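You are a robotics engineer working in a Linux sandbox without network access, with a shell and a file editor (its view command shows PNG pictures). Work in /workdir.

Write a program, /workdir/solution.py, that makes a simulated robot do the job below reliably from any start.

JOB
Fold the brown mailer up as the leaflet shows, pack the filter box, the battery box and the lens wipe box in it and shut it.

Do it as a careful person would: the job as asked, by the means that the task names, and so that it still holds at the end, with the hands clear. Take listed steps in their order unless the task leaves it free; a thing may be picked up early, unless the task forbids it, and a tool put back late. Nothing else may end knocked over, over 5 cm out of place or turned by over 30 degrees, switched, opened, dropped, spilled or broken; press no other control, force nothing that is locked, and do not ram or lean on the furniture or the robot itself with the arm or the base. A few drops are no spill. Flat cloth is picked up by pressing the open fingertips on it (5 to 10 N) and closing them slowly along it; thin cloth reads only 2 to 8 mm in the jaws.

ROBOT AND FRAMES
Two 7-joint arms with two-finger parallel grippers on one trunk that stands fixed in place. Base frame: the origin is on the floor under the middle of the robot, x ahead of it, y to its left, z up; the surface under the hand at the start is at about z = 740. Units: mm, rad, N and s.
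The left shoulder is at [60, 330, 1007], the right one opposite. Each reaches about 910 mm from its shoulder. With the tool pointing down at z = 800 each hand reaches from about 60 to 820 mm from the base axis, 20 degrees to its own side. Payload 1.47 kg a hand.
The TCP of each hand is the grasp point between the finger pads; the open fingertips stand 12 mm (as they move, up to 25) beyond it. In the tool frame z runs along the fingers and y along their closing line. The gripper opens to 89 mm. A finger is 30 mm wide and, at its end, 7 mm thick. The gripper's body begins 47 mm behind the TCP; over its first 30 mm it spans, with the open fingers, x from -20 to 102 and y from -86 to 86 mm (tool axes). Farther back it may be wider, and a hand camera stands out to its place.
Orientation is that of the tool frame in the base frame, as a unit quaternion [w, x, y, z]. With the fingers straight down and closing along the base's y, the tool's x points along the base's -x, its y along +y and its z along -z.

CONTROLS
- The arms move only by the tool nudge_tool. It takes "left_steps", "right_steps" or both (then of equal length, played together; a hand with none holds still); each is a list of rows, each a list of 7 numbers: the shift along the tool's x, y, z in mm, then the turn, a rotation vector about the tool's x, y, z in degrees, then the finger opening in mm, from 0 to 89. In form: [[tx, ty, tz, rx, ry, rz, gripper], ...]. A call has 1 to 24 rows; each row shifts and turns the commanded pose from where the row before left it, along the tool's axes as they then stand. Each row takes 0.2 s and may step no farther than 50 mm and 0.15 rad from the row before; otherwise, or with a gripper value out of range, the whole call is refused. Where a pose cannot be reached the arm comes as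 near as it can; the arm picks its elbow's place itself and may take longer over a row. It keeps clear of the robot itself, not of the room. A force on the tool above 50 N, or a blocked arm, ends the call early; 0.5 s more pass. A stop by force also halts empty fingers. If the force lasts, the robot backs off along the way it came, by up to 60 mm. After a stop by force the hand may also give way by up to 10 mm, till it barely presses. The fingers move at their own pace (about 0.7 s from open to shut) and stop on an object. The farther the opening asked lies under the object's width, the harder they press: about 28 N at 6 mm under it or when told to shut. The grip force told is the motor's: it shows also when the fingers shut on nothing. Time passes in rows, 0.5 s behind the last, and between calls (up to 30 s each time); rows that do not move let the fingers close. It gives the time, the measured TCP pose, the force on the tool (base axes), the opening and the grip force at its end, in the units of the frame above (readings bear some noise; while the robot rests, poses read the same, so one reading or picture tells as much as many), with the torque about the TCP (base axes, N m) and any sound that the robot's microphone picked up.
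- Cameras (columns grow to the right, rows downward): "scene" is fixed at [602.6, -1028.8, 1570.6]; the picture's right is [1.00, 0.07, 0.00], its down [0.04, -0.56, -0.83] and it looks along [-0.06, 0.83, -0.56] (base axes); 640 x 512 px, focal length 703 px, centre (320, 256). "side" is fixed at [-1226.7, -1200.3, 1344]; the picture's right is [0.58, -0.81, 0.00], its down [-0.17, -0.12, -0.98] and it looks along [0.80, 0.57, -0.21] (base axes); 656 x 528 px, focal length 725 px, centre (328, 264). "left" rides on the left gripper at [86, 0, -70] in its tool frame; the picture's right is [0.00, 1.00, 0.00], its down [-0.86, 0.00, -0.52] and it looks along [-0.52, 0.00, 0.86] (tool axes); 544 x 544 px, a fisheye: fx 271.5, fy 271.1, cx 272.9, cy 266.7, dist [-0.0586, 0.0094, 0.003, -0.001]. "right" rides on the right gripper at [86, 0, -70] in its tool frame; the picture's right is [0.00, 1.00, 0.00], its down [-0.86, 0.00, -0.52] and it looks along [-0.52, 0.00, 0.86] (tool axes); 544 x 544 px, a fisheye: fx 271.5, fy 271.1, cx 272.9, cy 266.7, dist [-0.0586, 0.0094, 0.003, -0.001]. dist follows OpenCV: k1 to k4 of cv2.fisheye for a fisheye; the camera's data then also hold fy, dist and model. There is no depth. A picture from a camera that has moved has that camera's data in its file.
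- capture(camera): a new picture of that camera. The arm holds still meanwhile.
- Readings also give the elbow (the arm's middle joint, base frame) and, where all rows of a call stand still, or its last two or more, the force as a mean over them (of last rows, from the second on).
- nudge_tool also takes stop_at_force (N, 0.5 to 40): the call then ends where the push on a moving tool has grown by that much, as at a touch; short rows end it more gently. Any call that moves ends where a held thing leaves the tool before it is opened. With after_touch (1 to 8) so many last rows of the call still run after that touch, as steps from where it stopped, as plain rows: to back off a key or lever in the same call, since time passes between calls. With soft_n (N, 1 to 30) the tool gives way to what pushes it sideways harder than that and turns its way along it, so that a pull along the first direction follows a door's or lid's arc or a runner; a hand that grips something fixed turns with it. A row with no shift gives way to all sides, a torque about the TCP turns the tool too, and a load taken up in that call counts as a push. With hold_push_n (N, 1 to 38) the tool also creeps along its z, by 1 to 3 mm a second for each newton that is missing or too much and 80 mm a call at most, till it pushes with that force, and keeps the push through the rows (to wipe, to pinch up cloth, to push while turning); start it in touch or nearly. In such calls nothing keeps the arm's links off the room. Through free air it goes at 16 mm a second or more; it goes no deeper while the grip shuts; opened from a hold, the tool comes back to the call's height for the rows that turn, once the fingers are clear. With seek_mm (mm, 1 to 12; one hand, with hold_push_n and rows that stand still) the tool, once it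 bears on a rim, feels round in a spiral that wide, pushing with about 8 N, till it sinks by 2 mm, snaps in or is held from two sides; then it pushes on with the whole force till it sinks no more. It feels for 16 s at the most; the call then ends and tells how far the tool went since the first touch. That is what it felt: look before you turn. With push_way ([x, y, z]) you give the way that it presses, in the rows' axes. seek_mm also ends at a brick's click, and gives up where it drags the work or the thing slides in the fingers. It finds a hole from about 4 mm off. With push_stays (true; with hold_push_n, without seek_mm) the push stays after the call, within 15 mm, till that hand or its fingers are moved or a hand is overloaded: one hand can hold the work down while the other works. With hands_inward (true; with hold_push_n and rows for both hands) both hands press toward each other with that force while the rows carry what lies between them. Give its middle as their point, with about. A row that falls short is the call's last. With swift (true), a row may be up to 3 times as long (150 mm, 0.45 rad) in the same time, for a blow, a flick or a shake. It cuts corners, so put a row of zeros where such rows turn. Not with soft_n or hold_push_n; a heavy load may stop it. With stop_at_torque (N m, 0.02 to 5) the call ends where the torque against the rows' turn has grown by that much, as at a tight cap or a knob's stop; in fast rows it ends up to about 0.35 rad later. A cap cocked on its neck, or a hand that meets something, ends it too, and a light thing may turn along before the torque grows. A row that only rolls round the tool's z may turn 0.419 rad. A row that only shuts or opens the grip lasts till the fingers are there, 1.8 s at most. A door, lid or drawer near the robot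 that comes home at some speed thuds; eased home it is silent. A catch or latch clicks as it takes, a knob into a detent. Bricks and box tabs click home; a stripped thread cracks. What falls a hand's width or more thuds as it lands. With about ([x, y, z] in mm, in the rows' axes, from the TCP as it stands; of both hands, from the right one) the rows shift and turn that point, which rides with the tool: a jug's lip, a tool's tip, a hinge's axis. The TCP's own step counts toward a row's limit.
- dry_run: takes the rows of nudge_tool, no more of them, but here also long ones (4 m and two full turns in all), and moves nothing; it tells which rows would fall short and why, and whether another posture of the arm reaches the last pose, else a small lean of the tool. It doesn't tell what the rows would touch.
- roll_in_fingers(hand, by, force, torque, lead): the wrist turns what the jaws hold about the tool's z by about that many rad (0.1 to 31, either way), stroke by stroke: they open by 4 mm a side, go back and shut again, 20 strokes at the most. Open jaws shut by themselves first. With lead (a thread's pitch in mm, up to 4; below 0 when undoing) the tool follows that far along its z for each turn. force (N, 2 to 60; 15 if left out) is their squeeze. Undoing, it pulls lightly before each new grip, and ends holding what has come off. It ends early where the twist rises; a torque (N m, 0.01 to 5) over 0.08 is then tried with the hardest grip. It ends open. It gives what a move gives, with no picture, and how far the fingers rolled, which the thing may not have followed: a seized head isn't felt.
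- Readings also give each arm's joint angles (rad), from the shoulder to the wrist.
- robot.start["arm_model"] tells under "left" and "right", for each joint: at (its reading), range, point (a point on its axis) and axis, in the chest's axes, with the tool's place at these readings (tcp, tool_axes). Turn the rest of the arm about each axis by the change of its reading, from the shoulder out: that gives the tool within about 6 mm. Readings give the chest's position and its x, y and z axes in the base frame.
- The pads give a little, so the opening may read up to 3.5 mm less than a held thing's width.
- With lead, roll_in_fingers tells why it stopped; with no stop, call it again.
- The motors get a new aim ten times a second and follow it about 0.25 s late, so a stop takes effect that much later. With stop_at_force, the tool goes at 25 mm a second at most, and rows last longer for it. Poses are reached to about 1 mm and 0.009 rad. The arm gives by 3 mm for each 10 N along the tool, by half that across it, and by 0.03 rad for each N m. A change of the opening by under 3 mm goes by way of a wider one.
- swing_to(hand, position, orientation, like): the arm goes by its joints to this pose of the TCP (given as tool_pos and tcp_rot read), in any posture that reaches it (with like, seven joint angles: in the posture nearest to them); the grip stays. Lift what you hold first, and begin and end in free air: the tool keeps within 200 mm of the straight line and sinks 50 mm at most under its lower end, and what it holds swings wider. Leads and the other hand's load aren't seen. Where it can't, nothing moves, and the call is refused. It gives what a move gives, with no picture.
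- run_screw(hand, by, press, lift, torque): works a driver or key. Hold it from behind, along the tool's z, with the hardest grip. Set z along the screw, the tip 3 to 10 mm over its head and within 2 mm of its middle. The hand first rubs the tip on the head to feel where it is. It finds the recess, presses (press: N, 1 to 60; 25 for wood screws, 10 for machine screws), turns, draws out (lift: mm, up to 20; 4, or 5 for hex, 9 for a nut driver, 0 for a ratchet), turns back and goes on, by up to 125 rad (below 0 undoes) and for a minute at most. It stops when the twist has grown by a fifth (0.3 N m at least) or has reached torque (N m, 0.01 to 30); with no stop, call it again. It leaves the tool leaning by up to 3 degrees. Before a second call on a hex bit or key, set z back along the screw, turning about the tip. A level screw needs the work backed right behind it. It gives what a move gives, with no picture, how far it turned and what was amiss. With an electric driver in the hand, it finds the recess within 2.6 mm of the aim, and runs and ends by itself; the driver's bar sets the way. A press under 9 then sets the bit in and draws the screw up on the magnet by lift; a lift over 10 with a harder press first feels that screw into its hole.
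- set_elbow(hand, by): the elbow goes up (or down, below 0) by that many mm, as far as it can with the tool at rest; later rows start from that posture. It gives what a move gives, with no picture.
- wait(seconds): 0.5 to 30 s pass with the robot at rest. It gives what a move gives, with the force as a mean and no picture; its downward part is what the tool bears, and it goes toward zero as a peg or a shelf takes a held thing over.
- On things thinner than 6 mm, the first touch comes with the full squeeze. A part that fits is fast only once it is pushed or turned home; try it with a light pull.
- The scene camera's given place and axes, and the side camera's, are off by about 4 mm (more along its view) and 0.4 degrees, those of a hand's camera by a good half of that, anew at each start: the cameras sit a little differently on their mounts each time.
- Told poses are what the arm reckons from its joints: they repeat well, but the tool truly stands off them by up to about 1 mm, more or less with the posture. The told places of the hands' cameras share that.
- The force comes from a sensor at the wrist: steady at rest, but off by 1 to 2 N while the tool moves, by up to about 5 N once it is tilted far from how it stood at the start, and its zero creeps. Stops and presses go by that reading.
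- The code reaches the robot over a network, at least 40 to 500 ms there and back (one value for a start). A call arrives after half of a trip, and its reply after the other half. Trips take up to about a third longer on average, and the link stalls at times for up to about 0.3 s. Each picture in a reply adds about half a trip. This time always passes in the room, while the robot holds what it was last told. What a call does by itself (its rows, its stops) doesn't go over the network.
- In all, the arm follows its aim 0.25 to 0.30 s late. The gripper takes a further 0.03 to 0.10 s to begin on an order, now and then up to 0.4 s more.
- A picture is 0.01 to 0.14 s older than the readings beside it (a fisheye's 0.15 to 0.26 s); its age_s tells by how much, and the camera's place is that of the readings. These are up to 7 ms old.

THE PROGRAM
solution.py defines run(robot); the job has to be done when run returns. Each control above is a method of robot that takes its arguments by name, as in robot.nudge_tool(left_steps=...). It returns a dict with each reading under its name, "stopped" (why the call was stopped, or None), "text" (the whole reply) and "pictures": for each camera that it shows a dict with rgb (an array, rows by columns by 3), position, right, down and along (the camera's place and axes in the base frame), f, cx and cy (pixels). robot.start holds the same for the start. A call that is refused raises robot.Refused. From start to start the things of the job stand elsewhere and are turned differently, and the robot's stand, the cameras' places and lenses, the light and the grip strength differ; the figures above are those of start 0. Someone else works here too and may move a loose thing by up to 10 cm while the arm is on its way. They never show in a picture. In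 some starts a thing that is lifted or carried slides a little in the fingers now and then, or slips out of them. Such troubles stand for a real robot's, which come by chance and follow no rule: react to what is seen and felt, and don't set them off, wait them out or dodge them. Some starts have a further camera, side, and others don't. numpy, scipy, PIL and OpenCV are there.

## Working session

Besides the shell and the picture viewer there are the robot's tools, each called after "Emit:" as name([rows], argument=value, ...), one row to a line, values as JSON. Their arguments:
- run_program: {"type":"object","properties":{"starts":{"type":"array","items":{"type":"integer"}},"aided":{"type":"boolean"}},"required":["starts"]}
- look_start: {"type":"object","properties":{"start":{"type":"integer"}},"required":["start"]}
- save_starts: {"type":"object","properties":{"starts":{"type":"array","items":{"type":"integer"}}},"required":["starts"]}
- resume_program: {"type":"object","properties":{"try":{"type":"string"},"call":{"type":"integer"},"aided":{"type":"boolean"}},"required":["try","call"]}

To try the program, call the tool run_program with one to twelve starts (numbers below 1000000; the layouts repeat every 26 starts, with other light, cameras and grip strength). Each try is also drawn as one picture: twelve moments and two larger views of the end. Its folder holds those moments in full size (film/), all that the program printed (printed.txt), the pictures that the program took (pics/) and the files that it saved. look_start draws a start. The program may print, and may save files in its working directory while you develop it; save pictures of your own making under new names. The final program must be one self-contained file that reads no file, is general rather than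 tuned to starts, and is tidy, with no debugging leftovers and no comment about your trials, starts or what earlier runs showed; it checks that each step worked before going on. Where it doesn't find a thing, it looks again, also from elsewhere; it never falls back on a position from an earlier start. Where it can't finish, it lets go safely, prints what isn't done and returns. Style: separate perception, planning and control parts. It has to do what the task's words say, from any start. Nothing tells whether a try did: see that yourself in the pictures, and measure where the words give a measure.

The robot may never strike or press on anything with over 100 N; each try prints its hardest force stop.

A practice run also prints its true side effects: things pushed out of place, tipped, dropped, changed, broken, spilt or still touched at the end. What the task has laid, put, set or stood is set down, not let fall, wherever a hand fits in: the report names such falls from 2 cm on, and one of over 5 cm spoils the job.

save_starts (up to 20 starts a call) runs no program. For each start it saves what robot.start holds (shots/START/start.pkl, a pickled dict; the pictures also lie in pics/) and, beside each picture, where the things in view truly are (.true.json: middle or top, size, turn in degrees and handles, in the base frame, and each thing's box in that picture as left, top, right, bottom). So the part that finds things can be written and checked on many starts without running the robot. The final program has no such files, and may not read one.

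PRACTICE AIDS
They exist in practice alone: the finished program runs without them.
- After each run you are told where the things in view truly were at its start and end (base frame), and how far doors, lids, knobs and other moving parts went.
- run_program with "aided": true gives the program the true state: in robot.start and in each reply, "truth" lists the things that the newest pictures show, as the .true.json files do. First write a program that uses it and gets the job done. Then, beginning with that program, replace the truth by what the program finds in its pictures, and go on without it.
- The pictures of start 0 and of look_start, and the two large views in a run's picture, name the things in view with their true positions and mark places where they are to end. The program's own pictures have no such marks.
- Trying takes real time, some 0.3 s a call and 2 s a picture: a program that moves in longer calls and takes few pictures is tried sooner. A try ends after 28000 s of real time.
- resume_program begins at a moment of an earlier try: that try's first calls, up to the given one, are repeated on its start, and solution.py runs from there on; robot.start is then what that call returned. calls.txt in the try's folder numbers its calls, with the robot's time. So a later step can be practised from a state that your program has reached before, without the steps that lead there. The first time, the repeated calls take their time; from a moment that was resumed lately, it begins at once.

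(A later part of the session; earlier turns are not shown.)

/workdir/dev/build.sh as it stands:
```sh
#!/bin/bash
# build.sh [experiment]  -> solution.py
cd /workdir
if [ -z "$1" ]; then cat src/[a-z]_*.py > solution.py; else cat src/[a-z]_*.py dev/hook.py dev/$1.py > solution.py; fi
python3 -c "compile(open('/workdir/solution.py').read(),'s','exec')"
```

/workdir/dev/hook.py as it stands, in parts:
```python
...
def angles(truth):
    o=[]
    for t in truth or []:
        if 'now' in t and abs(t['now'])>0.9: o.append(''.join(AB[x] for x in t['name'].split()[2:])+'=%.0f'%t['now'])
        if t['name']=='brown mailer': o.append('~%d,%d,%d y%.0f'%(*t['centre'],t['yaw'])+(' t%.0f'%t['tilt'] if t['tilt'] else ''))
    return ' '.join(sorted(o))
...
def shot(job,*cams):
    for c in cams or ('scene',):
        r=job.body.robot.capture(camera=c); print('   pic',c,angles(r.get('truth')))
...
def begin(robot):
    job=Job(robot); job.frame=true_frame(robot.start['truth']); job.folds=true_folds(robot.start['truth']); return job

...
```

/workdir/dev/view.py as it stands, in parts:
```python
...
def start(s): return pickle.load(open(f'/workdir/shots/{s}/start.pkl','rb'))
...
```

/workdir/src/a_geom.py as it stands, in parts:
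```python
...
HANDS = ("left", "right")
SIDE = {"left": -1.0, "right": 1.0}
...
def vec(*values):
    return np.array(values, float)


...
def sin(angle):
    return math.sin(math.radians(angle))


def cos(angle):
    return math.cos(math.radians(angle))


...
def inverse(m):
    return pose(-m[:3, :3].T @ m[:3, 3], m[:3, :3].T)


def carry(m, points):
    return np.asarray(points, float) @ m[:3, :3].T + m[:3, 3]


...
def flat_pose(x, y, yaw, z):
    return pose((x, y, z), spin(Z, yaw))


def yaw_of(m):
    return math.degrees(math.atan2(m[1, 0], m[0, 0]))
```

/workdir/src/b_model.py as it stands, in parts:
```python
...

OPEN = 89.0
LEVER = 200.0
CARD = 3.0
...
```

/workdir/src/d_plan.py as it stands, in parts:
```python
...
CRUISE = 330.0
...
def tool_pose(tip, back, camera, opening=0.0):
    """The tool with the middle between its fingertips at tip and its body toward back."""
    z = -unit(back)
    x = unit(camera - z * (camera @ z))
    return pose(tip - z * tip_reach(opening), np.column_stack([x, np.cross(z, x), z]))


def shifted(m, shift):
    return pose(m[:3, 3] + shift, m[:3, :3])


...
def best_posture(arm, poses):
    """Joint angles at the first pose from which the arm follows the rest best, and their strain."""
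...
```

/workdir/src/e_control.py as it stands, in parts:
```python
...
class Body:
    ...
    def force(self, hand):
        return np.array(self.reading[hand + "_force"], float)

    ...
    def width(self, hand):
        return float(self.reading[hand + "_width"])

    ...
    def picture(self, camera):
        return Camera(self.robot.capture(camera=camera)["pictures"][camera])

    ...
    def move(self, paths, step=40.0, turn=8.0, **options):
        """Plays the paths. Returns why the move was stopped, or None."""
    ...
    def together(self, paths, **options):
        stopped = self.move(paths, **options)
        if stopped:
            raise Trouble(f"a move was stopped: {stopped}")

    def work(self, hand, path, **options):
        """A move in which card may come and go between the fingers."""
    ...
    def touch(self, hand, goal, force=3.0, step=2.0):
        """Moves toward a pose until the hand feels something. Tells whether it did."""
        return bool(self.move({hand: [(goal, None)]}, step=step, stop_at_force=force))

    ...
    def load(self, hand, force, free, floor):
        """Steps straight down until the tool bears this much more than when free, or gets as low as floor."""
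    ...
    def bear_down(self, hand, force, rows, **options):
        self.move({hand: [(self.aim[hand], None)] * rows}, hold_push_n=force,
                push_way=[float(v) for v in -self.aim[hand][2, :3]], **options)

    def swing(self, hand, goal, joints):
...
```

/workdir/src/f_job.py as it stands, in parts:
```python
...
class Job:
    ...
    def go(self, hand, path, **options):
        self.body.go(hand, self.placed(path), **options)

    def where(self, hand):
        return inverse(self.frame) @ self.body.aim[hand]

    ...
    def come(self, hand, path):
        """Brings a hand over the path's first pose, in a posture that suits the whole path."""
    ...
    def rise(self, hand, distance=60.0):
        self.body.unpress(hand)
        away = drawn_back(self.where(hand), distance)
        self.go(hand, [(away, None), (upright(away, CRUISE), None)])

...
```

View /workdir/pics/a.png

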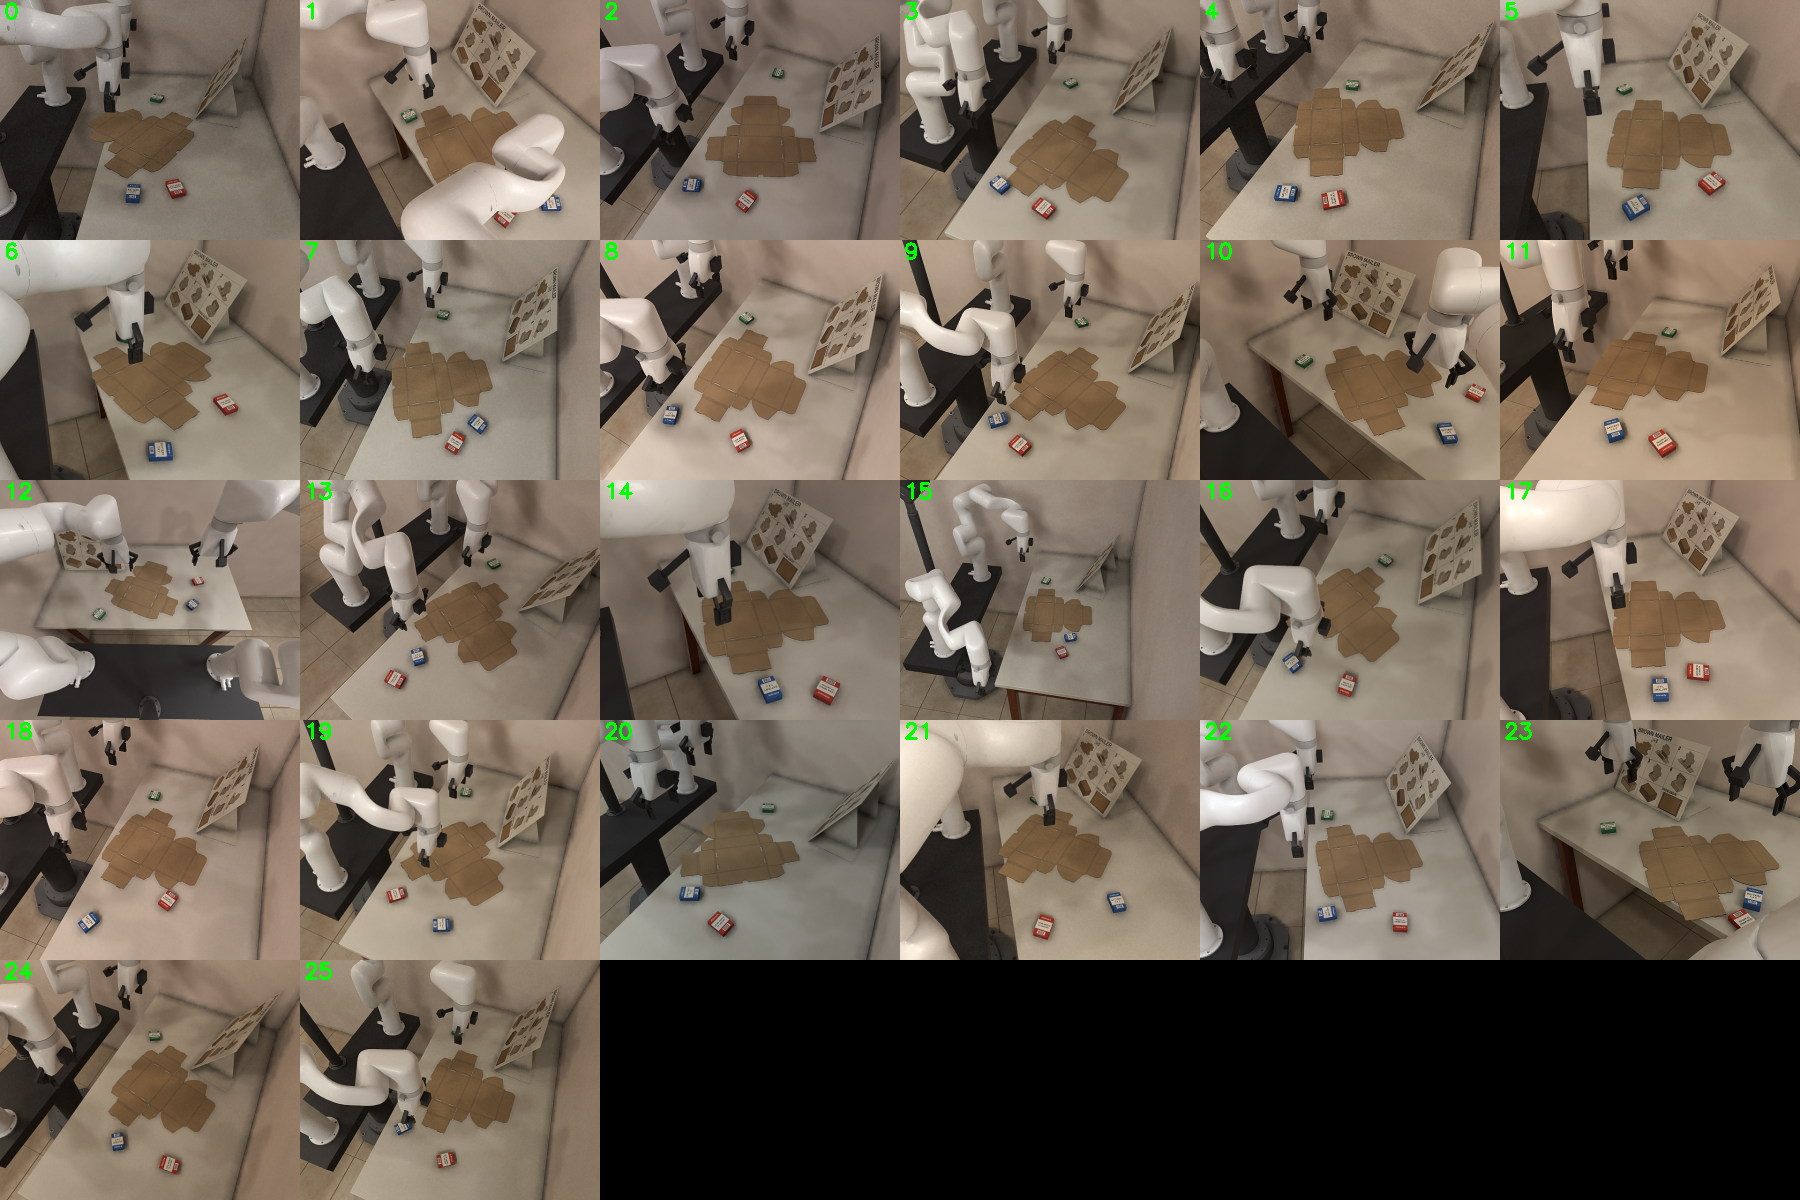

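```bash
cd /workdir && cat > dev/x2.py <<'E'
def run(robot):
    job=begin(robot); b=job.body; job.ease=0
    try:
        F=job.frame
        def rel(tag):
            t=robot.capture(camera='scene')['truth']; m=[x for x in t if x['name']=='brown mailer'][0]
            want=b.aim['right']@inverse(spot); print(tag,m['centre'],m['yaw'],'want',want[:2,3],'%.0f'%yaw_of(want),b.force('right'),b.width('right'),angles(t))
        spot=tool_pose(vec(130,0,CARD),Z,X,85.0)
        job.come('right',[(spot,85.0)])
        job.go('right',[(shifted(spot,8*Z),85.0)])
        b.touch('right',F@shifted(spot,-6*Z)); job.note('touch',job.where('right')[:3,3]-spot[:3,3])
        b.bear_down('right',10,3); rel('pressed')
        def drag(goals,n):
            z=b.aim['right'][2,3]; path=[]
            for G in goals:
                m=G@spot; m[2,3]=z; path.append((m,None))
            print(b.move({'right':path},step=8,turn=3,hold_push_n=n))
        x,y,a=F[0,3],F[1,3],yaw_of(F)
        drag([flat_pose(x,y+60,a,740)],10); rel('slid')
        drag([flat_pose(x,y+60,a-k,740) for k in range(5,36,5)],10); rel('turned')
        drag([flat_pose(x,y+60,a-35+k,740) for k in range(5,36,5)],5); rel('back')
        drag([flat_pose(x+40,y,a,740)],5); rel('slid')
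        job.rise('right'); rel('up')
        for h in HANDS:
            g=tool_pose(vec(470,-SIDE[h]*170,740+CRUISE),Z,X,OPEN)
            b.swing(h,g,best_posture(b.arms[h],[g])[0])
        b.together({h:[(b.aim[h],OPEN)] for h in HANDS})
        shot(job,'left','right')
    except Trouble as e: print('TROUBLE',e); shot(job,'scene','right','left')
E
dev/build.sh x2
```

```text
(no output)
```

Emit:
run_program(starts=[8], aided=true)

```text
start 8: the program ran to its end; ended at 34 s after 20 calls; force stops 0; side effects: none; picture: runs/052_start8/film.png
truly, at the start (base frame, mm): brown mailer middle [519.0, -3.0, 741.0], turned -88.0 degrees; filter box middle [422.0, 283.0, 748.0], turned 164.0 degrees; brown mailer inside top [523.0, -2.0, 743.0], turned -88.0 degrees; battery box middle [412.0, -294.0, 751.0], turned -157.0 degrees; lens wipe box middle [686.0, -254.0, 749.0], turned 56.0 degrees; brown mailer right inner wall middle [526.0, -202.0, 741.0], turned to 0.0 degrees (shut 90.0, open 0.0); brown mailer right wall top middle [525.0, -167.0, 741.0], turned to 0.0 degrees (shut 90.0, open 0.0); brown mailer right front ear middle [432.0, -128.0, 741.0], turned to -0.0 degrees (shut 90.0, open 0.0); brown mailer right outer wall middle [524.0, -133.0, 741.0], turned to 0.0 degrees (shut 90.0, open 0.0); brown mailer right back ear middle [615.0, -122.0, 741.0], turned to 0.0 degrees (shut 90.0, open 0.0); brown mailer left front ear middle [423.0, 116.0, 741.0], turned to -0.0 degrees (shut 90.0, open 0.0); brown mailer front wall middle [426.0, -6.0, 741.0], turned to 0.0 degrees (shut 90.0, open 0.0); brown mailer left outer wall middle [515.0, 127.0, 741.0], turned to 0.0 degrees (shut 90.0, open 0.0); brown mailer left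 wall top middle [513.0, 162.0, 741.0], turned to 0.0 degrees (shut 90.0, open 0.0); brown mailer left inner wall middle [512.0, 196.0, 741.0], turned to 0.0 degrees (shut 90.0, open 0.0); brown mailer right lid wing middle [708.0, -106.0, 741.0], turned to 0.0 degrees (shut 90.0, open 0.0)
truly, at the end (base frame, mm): brown mailer middle [530.0, -7.0, 742.0], turned -90.0 degrees; filter box middle [422.0, 283.0, 748.0], turned 164.0 degrees; brown mailer inside top [534.0, -7.0, 743.0], turned -90.0 degrees; battery box middle [412.0, -294.0, 751.0], turned -157.0 degrees; lens wipe box middle [686.0, -254.0, 749.0], turned 56.0 degrees; brown mailer right front ear middle [439.0, -130.0, 742.0], turned to 0.0 degrees (shut 90.0, open 0.0); brown mailer left wall top middle [530.0, 158.0, 742.0], turned to 0.0 degrees (shut 90.0, open 0.0); brown mailer right wall top middle [531.0, -172.0, 742.0], turned to 0.6 degrees (shut 90.0, open 0.0); brown mailer left inner wall middle [529.0, 192.0, 742.0], turned to 0.0 degrees (shut 90.0, open 0.0); brown mailer left front ear middle [438.0, 115.0, 742.0], turned to 0.0 degrees (shut 90.0, open 0.0); brown mailer right inner wall middle [531.0, -206.0, 742.0], turned to -0.0 degrees (shut 90.0, open 0.0); brown mailer right outer wall middle [531.0, -137.0, 741.0], turned to -0.0 degrees (shut 90.0, open 0.0); brown mailer left outer wall middle [530.0, 123.0, 742.0], turned to 0.0 degrees (shut 90.0, open 0.0); brown mailer right back ear middle [622.0, -129.0, 741.0], turned to -0.0 degrees (shut 90.0, open 0.0); brown mailer left back ear middle [621.0, 116.0, 742.0], turned to 0.0 degrees (shut 90.0, open 0.0); brown mailer front wall middle [438.0, -8.0, 742.0], turned to 0.1 degrees (shut 90.0, open 0.0)
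truly, parts that move: brown mailer right inner wall turns from 90 (shut) to 0 (open) degrees: 0 at the start, 0 to 0 on the way, -0 at the end; brown mailer right wall top turns from 90 (shut) to 0 (open) degrees: 0 at the start, 0 to 0.6 on the way, 0.6 at the end; brown mailer right front ear turns from 90 (shut) to 0 (open) degrees: -0 at the start, -0 to 0.1 on the way, 0 at the end; brown mailer right outer wall turns from 90 (shut) to 0 (open) degrees: 0 at the start, 0 to 0 on the way, -0 at the end; brown mailer right back ear turns from 90 (shut) to 0 (open) degrees: 0 at the start, 0 to 0.1 on the way, -0 at the end; brown mailer left front ear turns from 90 (shut) to 0 (open) degrees: -0 at the start, -0 to -0 on the way, 0 at the end; brown mailer front wall turns from 90 (shut) to 0 (open) degrees: 0 at the start, 0 to 0.1 on the way, 0.1 at the end; brown mailer left outer wall turns from 90 (shut) to 0 (open) degrees: 0 at the start, 0 to 0 on the way, 0 at the end
  9.9 touch [-1.  -0.6  0.8] | ~519,-3,741_y-88
pressed [519.0, -3.0, 741.0] -88.0 want [518.8  -1.8] -88 [-1.9 -0.7 10.3] 86.8 ~519,-3,741 y-88
None
slid [527.0, 42.0, 741.0] -91.0 want [521.3  54.9] -88 [ 1.  -3.3  8.9] 86.5 ~527,42,741 y-91
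   >> stopped in row 14 (right hand): the held thing left the tool; the commanded pose is now the measured one
stopped in row 14 (right hand): the held thing left the tool; the commanded pose is now the measured one
turned [506.0, 45.0, 741.0] -105.0 want [518.3  60.9] -123 [-0.8 -0.8  4.6] 85.5 ~506,45,741 y-105
None
back [517.0, 34.0, 741.0] -96.0 want [520.5  56.3] -88 [-1.3  0.4  4. ] 85.5 ~517,34,741 y-96
None
slid [530.0, -7.0, 741.0] -90.0 want [559.6  -2.4] -88 [-0.8  1.6  3.9] 85.5 ~530,-7,741 y-90
up [530.0, -7.0, 742.0] -90.0 want [559.4  -2.4] -88 [ 0.2  0.5 -0.5] 84.8 ~530,-7,742 y-90
   pic left ~530,-7,742 y-90
   pic right ~530,-7,742 y-90
```

```bash
cd /workdir && python3 - <<'E'
s=open('dev/x2.py').read()
s=s.replace("spot=tool_pose(vec(130,0,CARD),Z,X,85.0)","T=20; spot=tool_pose(vec(92-15*cos(T),0,CARD-1+15*sin(T)),vec(sin(T),0,cos(T)),X,72.0)")
s=s.replace("85.0","72.0").replace("b.bear_down('right',10,3)","b.bear_down('right',4,3)")
s=s.replace("print(b.move({'right':path},step=8,turn=3,hold_push_n=n))","b.work('right',path[-1:],step=10,turn=4,hold_push_n=4,push_way=[float(v) for v in -b.aim['right'][2,:3]]) if len(path)==1 else print(b.move({'right':path},step=10,turn=4,hold_push_n=4,push_way=[float(v) for v in -b.aim['right'][2,:3]]))")
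open('dev/x2.py','w').write(s)
E
dev/build.sh x2; python3 - <<'E'
import cv2,numpy as np,glob
f=sorted(glob.glob('/workdir/runs/052_start8/pics/*.png'))[-2:]
cv2.imwrite('/workdir/pics/a.png',np.hstack([cv2.imread(x) for x in f]))
E
```

```text
(no output)
```

Emit:
run_program(starts=[8], aided=true)

```text
start 8: the program ran to its end; ended at 33 s after 20 calls; force stops 0; side effects: none; picture: runs/053_start8/film.png
truly, at the start (base frame, mm): brown mailer middle [519.0, -3.0, 741.0], turned -88.0 degrees; filter box middle [422.0, 283.0, 748.0], turned 164.0 degrees; brown mailer inside top [523.0, -2.0, 743.0], turned -88.0 degrees; battery box middle [412.0, -294.0, 751.0], turned -157.0 degrees; lens wipe box middle [686.0, -254.0, 749.0], turned 56.0 degrees; brown mailer right inner wall middle [526.0, -202.0, 741.0], turned to 0.0 degrees (shut 90.0, open 0.0); brown mailer right wall top middle [525.0, -167.0, 741.0], turned to 0.0 degrees (shut 90.0, open 0.0); brown mailer right front ear middle [432.0, -128.0, 741.0], turned to -0.0 degrees (shut 90.0, open 0.0); brown mailer right outer wall middle [524.0, -133.0, 741.0], turned to 0.0 degrees (shut 90.0, open 0.0); brown mailer right back ear middle [615.0, -122.0, 741.0], turned to 0.0 degrees (shut 90.0, open 0.0); brown mailer left front ear middle [423.0, 116.0, 741.0], turned to -0.0 degrees (shut 90.0, open 0.0); brown mailer front wall middle [426.0, -6.0, 741.0], turned to 0.0 degrees (shut 90.0, open 0.0); brown mailer left outer wall middle [515.0, 127.0, 741.0], turned to 0.0 degrees (shut 90.0, open 0.0); brown mailer left wall top middle [513.0, 162.0, 741.0], turned to 0.0 degrees (shut 90.0, open 0.0); brown mailer left inner wall middle [512.0, 196.0, 741.0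], turned to 0.0 degrees (shut 90.0, open 0.0); brown mailer right lid wing middle [708.0, -106.0, 741.0], turned to 0.0 degrees (shut 90.0, open 0.0)
truly, at the end (base frame, mm): brown mailer middle [534.0, -3.0, 742.0], turned -87.0 degrees; filter box middle [422.0, 283.0, 748.0], turned 164.0 degrees; brown mailer inside top [538.0, -3.0, 743.0], turned -87.0 degrees; battery box middle [412.0, -294.0, 751.0], turned -157.0 degrees; lens wipe box middle [686.0, -254.0, 749.0], turned 56.0 degrees; brown mailer right front ear middle [449.0, -130.0, 742.0], turned to 0.0 degrees (shut 90.0, open 0.0); brown mailer left wall top middle [526.0, 162.0, 741.0], turned to 0.0 degrees (shut 90.0, open 0.0); brown mailer left inner wall middle [524.0, 196.0, 742.0], turned to 0.0 degrees (shut 90.0, open 0.0); brown mailer left front ear middle [436.0, 115.0, 742.0], turned to 0.0 degrees (shut 90.0, open 0.0); brown mailer right wall top middle [542.0, -168.0, 742.0], turned to 0.0 degrees (shut 90.0, open 0.0); brown mailer left outer wall middle [527.0, 127.0, 742.0], turned to -0.0 degrees (shut 90.0, open 0.0); brown mailer right outer wall middle [541.0, -133.0, 742.0], turned to 0.0 degrees (shut 90.0, open 0.0); brown mailer right inner wall middle [544.0, -202.0, 742.0], turned to 0.0 degrees (shut 90.0, open 0.0); brown mailer left back ear middle [619.0, 124.0, 742.0], turned to 0.0 degrees (shut 90.0, open 0.0); brown mailer front wall middle [441.0, -8.0, 742.0], turned to 0.1 degrees (shut 90.0, open 0.0); brown mailer right back ear middle [632.0, -120.0, 742.0], turned to 0.0 degrees (shut 90.0, open 0.0)
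truly, parts that move: brown mailer right inner wall turns from 90 (shut) to 0 (open) degrees: 0 at the start, 0 to 0 on the way, 0 at the end; brown mailer right wall top turns from 90 (shut) to 0 (open) degrees: 0 at the start, 0 to 0 on the way, 0 at the end; brown mailer right front ear turns from 90 (shut) to 0 (open) degrees: -0 at the start, -0 to -0 on the way, 0 at the end; brown mailer right outer wall turns from 90 (shut) to 0 (open) degrees: 0 at the start, 0 to 0 on the way, 0 at the end; brown mailer right back ear turns from 90 (shut) to 0 (open) degrees: 0 at the start, 0 to 0 on the way, 0 at the end; brown mailer left front ear turns from 90 (shut) to 0 (open) degrees: -0 at the start, -0 to -0 on the way, 0 at the end; brown mailer front wall turns from 90 (shut) to 0 (open) degrees: 0 at the start, 0 to 0.1 on the way, 0.1 at the end; brown mailer left outer wall turns from 90 (shut) to 0 (open) degrees: 0 at the start, 0 to 0 on the way, -0 at the end
 10.0 touch [-0.5  0.3  0.7] | ~519,-3,741_y-88
pressed [519.0, -3.0, 741.0] -88.0 want [519.8  -2.2] -88 [-0.2  0.4  4.8] 72.3 ~519,-3,741 y-88
slid [522.0, 31.0, 741.0] -90.0 want [518.4  55.7] -88 [-0.4 -3.   6.4] 72.3 ~522,31,741 y-90
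None
turned [507.0, 34.0, 741.0] -95.0 want [519.6  58.9] -123 [ 2.6 -0.7  3.8] 72.3 ~507,34,741 y-95
None
back [521.0, 27.0, 741.0] -90.0 want [518.4  56.9] -88 [-1.3  0.8  3.1] 72.3 ~521,27,741 y-90
slid [534.0, -2.0, 742.0] -87.0 want [560.   -2.4] -88 [-0.3  2.2  4.3] 72.3 ~534,-2,742 y-87
up [534.0, -3.0, 742.0] -87.0 want [560.7 -36.5] -88 [-0.4  0.3  0.7] 71.9 ~534,-3,742 y-87
   pic left ~534,-3,742 y-87
   pic right ~534,-3,742 y-87
```

View /workdir/pics/a.png

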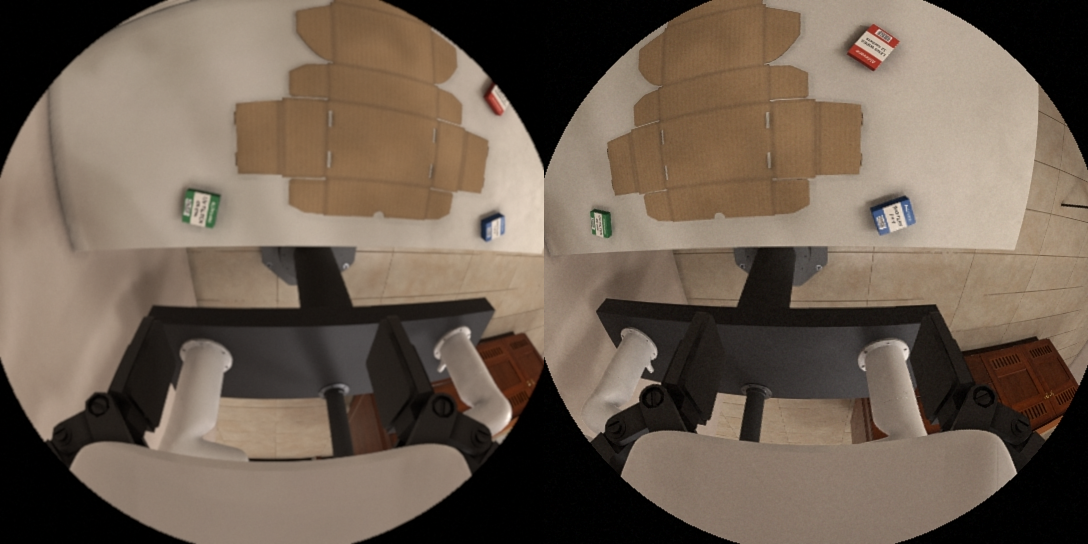

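```bash
cd /workdir
cat > src/c_see.py <<'E'
# ---------------------------------------------------------------------------
# Perception
# ---------------------------------------------------------------------------

CARDBOARD = "mailer"
# Weights of red, green and blue that bring a thing out against the table.
TINTS = {CARDBOARD: (1.0, 0.0, -1.0), "lens wipe box": (1.0, -1.0, 0.0),
         "battery box": (-1.0, 0.0, 1.0), "filter box": (-1.0, 1.0, 0.0)}


class Lens:
    """Where a hand camera stands and how it draws."""

    def __init__(self, picture):
        self.place = np.array(picture["position"], float)
        self.axes = np.array([picture["right"], picture["down"], picture["along"]], float)
        self.focal = vec(picture["f"], picture.get("fy", picture["f"]))
        self.centre = vec(picture["cx"], picture["cy"])
        self.bend = [*picture["dist"][::-1], 1.0] if picture.get("model") == "fisheye" else None

    def project(self, points, error=None):
        """Pixels of points, for a camera that sits askew by error (a shift in mm, a turn in degrees)."""
        seen = (points - self.place) @ self.axes.T
        if error is not None:
            seen = seen + error[:3] + np.cross(np.radians(error[3:]), seen)
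        off_axis = np.hypot(seen[..., 0], seen[..., 1]) + 1e-9
        angle = np.arctan2(off_axis, seen[..., 2])
        radius = np.tan(np.minimum(angle, 1.5)) if self.bend is None else angle * np.polyval(self.bend, angle ** 2)
        return self.centre + self.focal * seen[..., :2] * (radius / off_axis)[..., None]


def sample(image, pixels):
    pixels = np.asarray(pixels, np.float32)
    return cv2.remap(image, pixels[..., 0], pixels[..., 1], cv2.INTER_LINEAR)


class View:
    """One picture, its colours given as multiples of the table's."""

    def __init__(self, hand, picture, error):
        self.hand, self.lens, self.error = hand, Lens(picture), error
        rgb = np.asarray(picture["rgb"], np.float32) + 2.0
        rows, columns = np.indices(rgb.shape[:2])
        across, down = (columns - self.lens.centre[0]) / self.lens.focal[0], (rows - self.lens.centre[1]) / self.lens.focal[1]
        fingers = (down > 0.15) & (np.abs(across) > 0.27) | (down > 0.5)
        self.clear = ((np.hypot(across, down) < 1.04) & ~fingers).astype(np.float32)
        spots = self.project(TABLE.points(10))
        colours = sample(rgb, spots)[sample(self.clear, spots) > 0.99]
        warmth = colours[:, 0] / colours[:, 2]
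        self.rgb = rgb / np.median(colours[warmth <= np.percentile(warmth, 50)], axis=0)

    def project(self, points):
        return self.lens.project(points, self.error)

    def tint(self, thing):
        return self.rgb @ np.float32(TINTS[thing])

    def mask(self, thing):
        """The pixels that have a thing's colour."""
        red, green, blue = np.moveaxis(np.log(cv2.GaussianBlur(self.rgb, (0, 0), 0.8)), 2, 0)
        found = {CARDBOARD: (red - blue > 0.27) & (green - blue > 0.4 * (red - blue)) & (red > green),
                 "lens wipe box": (red - green > 0.45) & (green - blue < 0.3 * (red - blue)),
                 "battery box": (blue - red > 0.4) & (blue > green),
                 "filter box": (green - red > 0.25) & (green > blue)}[thing]
        return found * self.clear


class Area(namedtuple("Area", "x0 x1 y0 y1 z")):
    """A level rectangle; its maps have a row for each x and a column for each y."""

    def points(self, step):
        x, y = np.meshgrid(np.arange(self.x0, self.x1, step), np.arange(self.y0, self.y1, step), indexing="ij")
        return np.dstack([x, y, np.full(x.shape, self.z)])


TABLE = Area(150.0, 1000.0, -700.0, 700.0, TABLE_TOP)
E
sed -i 's/^OPEN = 89.0/TABLE_TOP = 740.0\nOPEN = 89.0/' src/b_model.py
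cat > /tmp/c1.py <<'E'
exec(open('/workdir/dev/view.py').read())
import json
np.set_printoptions(precision=2)
def truth(s):
    t={}
    for c in ('scene','left','right'):
        for x in json.load(open(f'/workdir/shots/{s}/pics/000_{c}.true.json'))['things']: t.setdefault(x['name'],x)
    return t
ims=[]
for s in range(26):
    S=start(s); t=truth(s); out=[]
    for h in HANDS:
        v=View(h,S['pictures'][h],None); L=np.log(v.rgb)
        for n in ('brown mailer','filter box','battery box','lens wipe box'):
            F=flat_pose(*t[n]['centre'][:2],t[n]['yaw'],t[n]['foot_top_z'][1]); a,b,_=t[n]['size']
            P=carry(F,np.array([[[x*a/2,y*b*.43,0] for x in np.linspace(-.7,.7,9) for y in(-1,1)]])); u=v.project(P); ok=sample(v.clear,u)>.99
            if ok.sum()>8 and (n[:2]=='br' and h=='right' or (n[0]=='f')==(h=='left') and n[:2]!='br'):
                c=np.median(sample(L,u)[ok],0); out.append('%s rb%.2f gb%.2f v%.2f'%(n[:3],c[0]-c[2],c[1]-c[2],np.exp(c[1])))
        if s in(0,3,10,21):
            o=np.clip(v.rgb*170,0,255).astype(np.uint8)
            for k,col in zip(TINTS,((255,200,0),(255,0,0),(0,0,255),(0,255,0))): o[v.mask(k)>0]=col
            o[v.clear==0]//=2; ims.append(cv2.resize(o[:440,:,::-1],(408,330)))
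    if s%2==0: print(s,*out,sep=' | ')
cv2.imwrite('/workdir/pics/a.png',np.vstack([np.hstack(ims[:4]),np.hstack(ims[4:])]))
E
python3 /tmp/c1.py
```

```text
0 | fil rb-0.09 gb0.12 v0.81 | bro rb0.39 gb0.24 v0.66 | bat rb-0.97 gb-0.52 v0.51 | len rb0.58 gb0.06 v0.56
2 | fil rb-0.21 gb0.25 v0.66 | bro rb0.39 gb0.22 v0.65 | bat rb-0.77 gb-0.44 v0.57 | len rb0.93 gb0.12 v0.40
4 | fil rb-0.06 gb0.13 v0.67 | bro rb0.38 gb0.21 v0.68 | bat rb-0.97 gb-0.53 v0.55 | len rb0.62 gb0.04 v0.57
6 | fil rb-0.25 gb0.38 v0.57 | bro rb0.38 gb0.22 v0.64 | bat rb-0.72 gb-0.39 v0.51 | len rb0.44 gb0.08 v0.55
8 | fil rb-0.18 gb0.25 v0.67 | bro rb0.40 gb0.24 v0.68 | bat rb-1.10 gb-0.54 v0.44 | len rb1.06 gb0.15 v0.36
10 | fil rb-0.08 gb0.05 v0.72 | bro rb0.39 gb0.23 v0.68 | bat rb-0.88 gb-0.51 v0.48 | len rb1.00 gb0.12 v0.36
12 | fil rb-0.18 gb0.23 v0.74 | bro rb0.37 gb0.21 v0.66 | bat rb-0.71 gb-0.42 v0.49 | len rb0.72 gb0.07 v0.48
14 | fil rb-0.16 gb0.21 v0.71 | bro rb0.38 gb0.23 v0.62 | bat rb-1.01 gb-0.55 v0.50 | len rb0.92 gb0.11 v0.42
16 | fil rb-0.04 gb0.06 v0.70 | bro rb0.38 gb0.22 v0.66 | bat rb-0.75 gb-0.41 v0.58 | len rb1.02 gb0.15 v0.39
18 | fil rb-0.08 gb0.19 v0.68 | bro rb0.39 gb0.23 v0.69 | bat rb-0.84 gb-0.46 v0.57 | len rb0.97 gb0.13 v0.40
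20 | fil rb-0.15 gb0.12 v0.76 | bro rb0.37 gb0.22 v0.66 | bat rb-0.54 gb-0.30 v0.66 | len rb0.44 gb0.03 v0.66
22 | fil rb-0.20 gb0.24 v0.71 | bro rb0.39 gb0.22 v0.66 | bat rb-0.70 gb-0.41 v0.57 | len rb0.48 gb0.02 v0.56
24 | fil rb-0.18 gb0.33 v0.57 | bro rb0.39 gb0.23 v0.66 | bat rb-0.69 gb-0.37 v0.62 | len rb0.40 gb0.03 v0.67
```

View /workdir/pics/a.png

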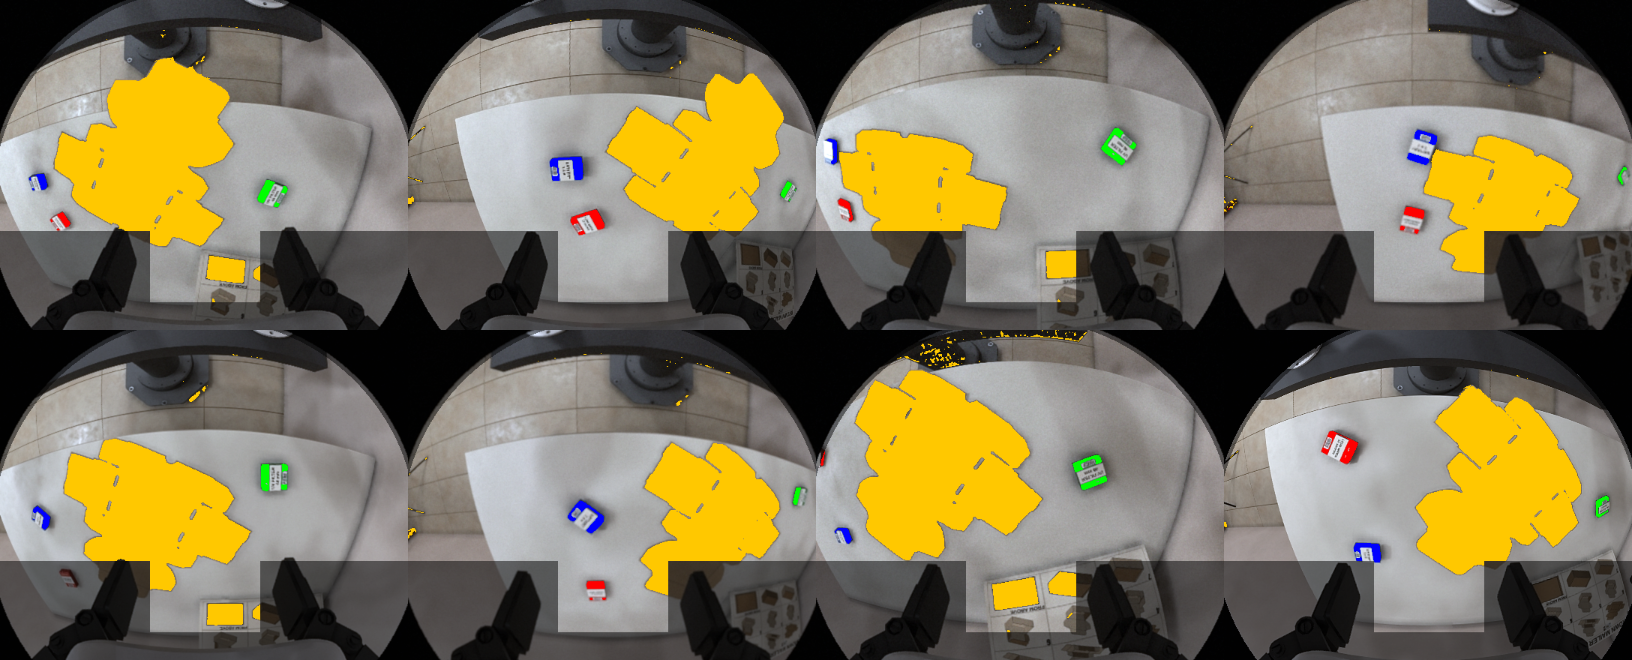

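```bash
cd /workdir; ls; wc -l src/*.py dev/*.py
```

```text
dev
pics
runs
shots
solution.py
src
start0
  103 src/a_geom.py
  120 src/b_model.py
   76 src/c_see.py
  297 src/d_plan.py
  144 src/e_control.py
  245 src/f_job.py
   26 dev/cam.py
    7 dev/crop.py
   40 dev/e1.py
   66 dev/hook.py
   77 dev/lib0.py
   14 dev/mont.py
   90 dev/view.py
   16 dev/x1.py
   29 dev/x2.py
 1350 total
```

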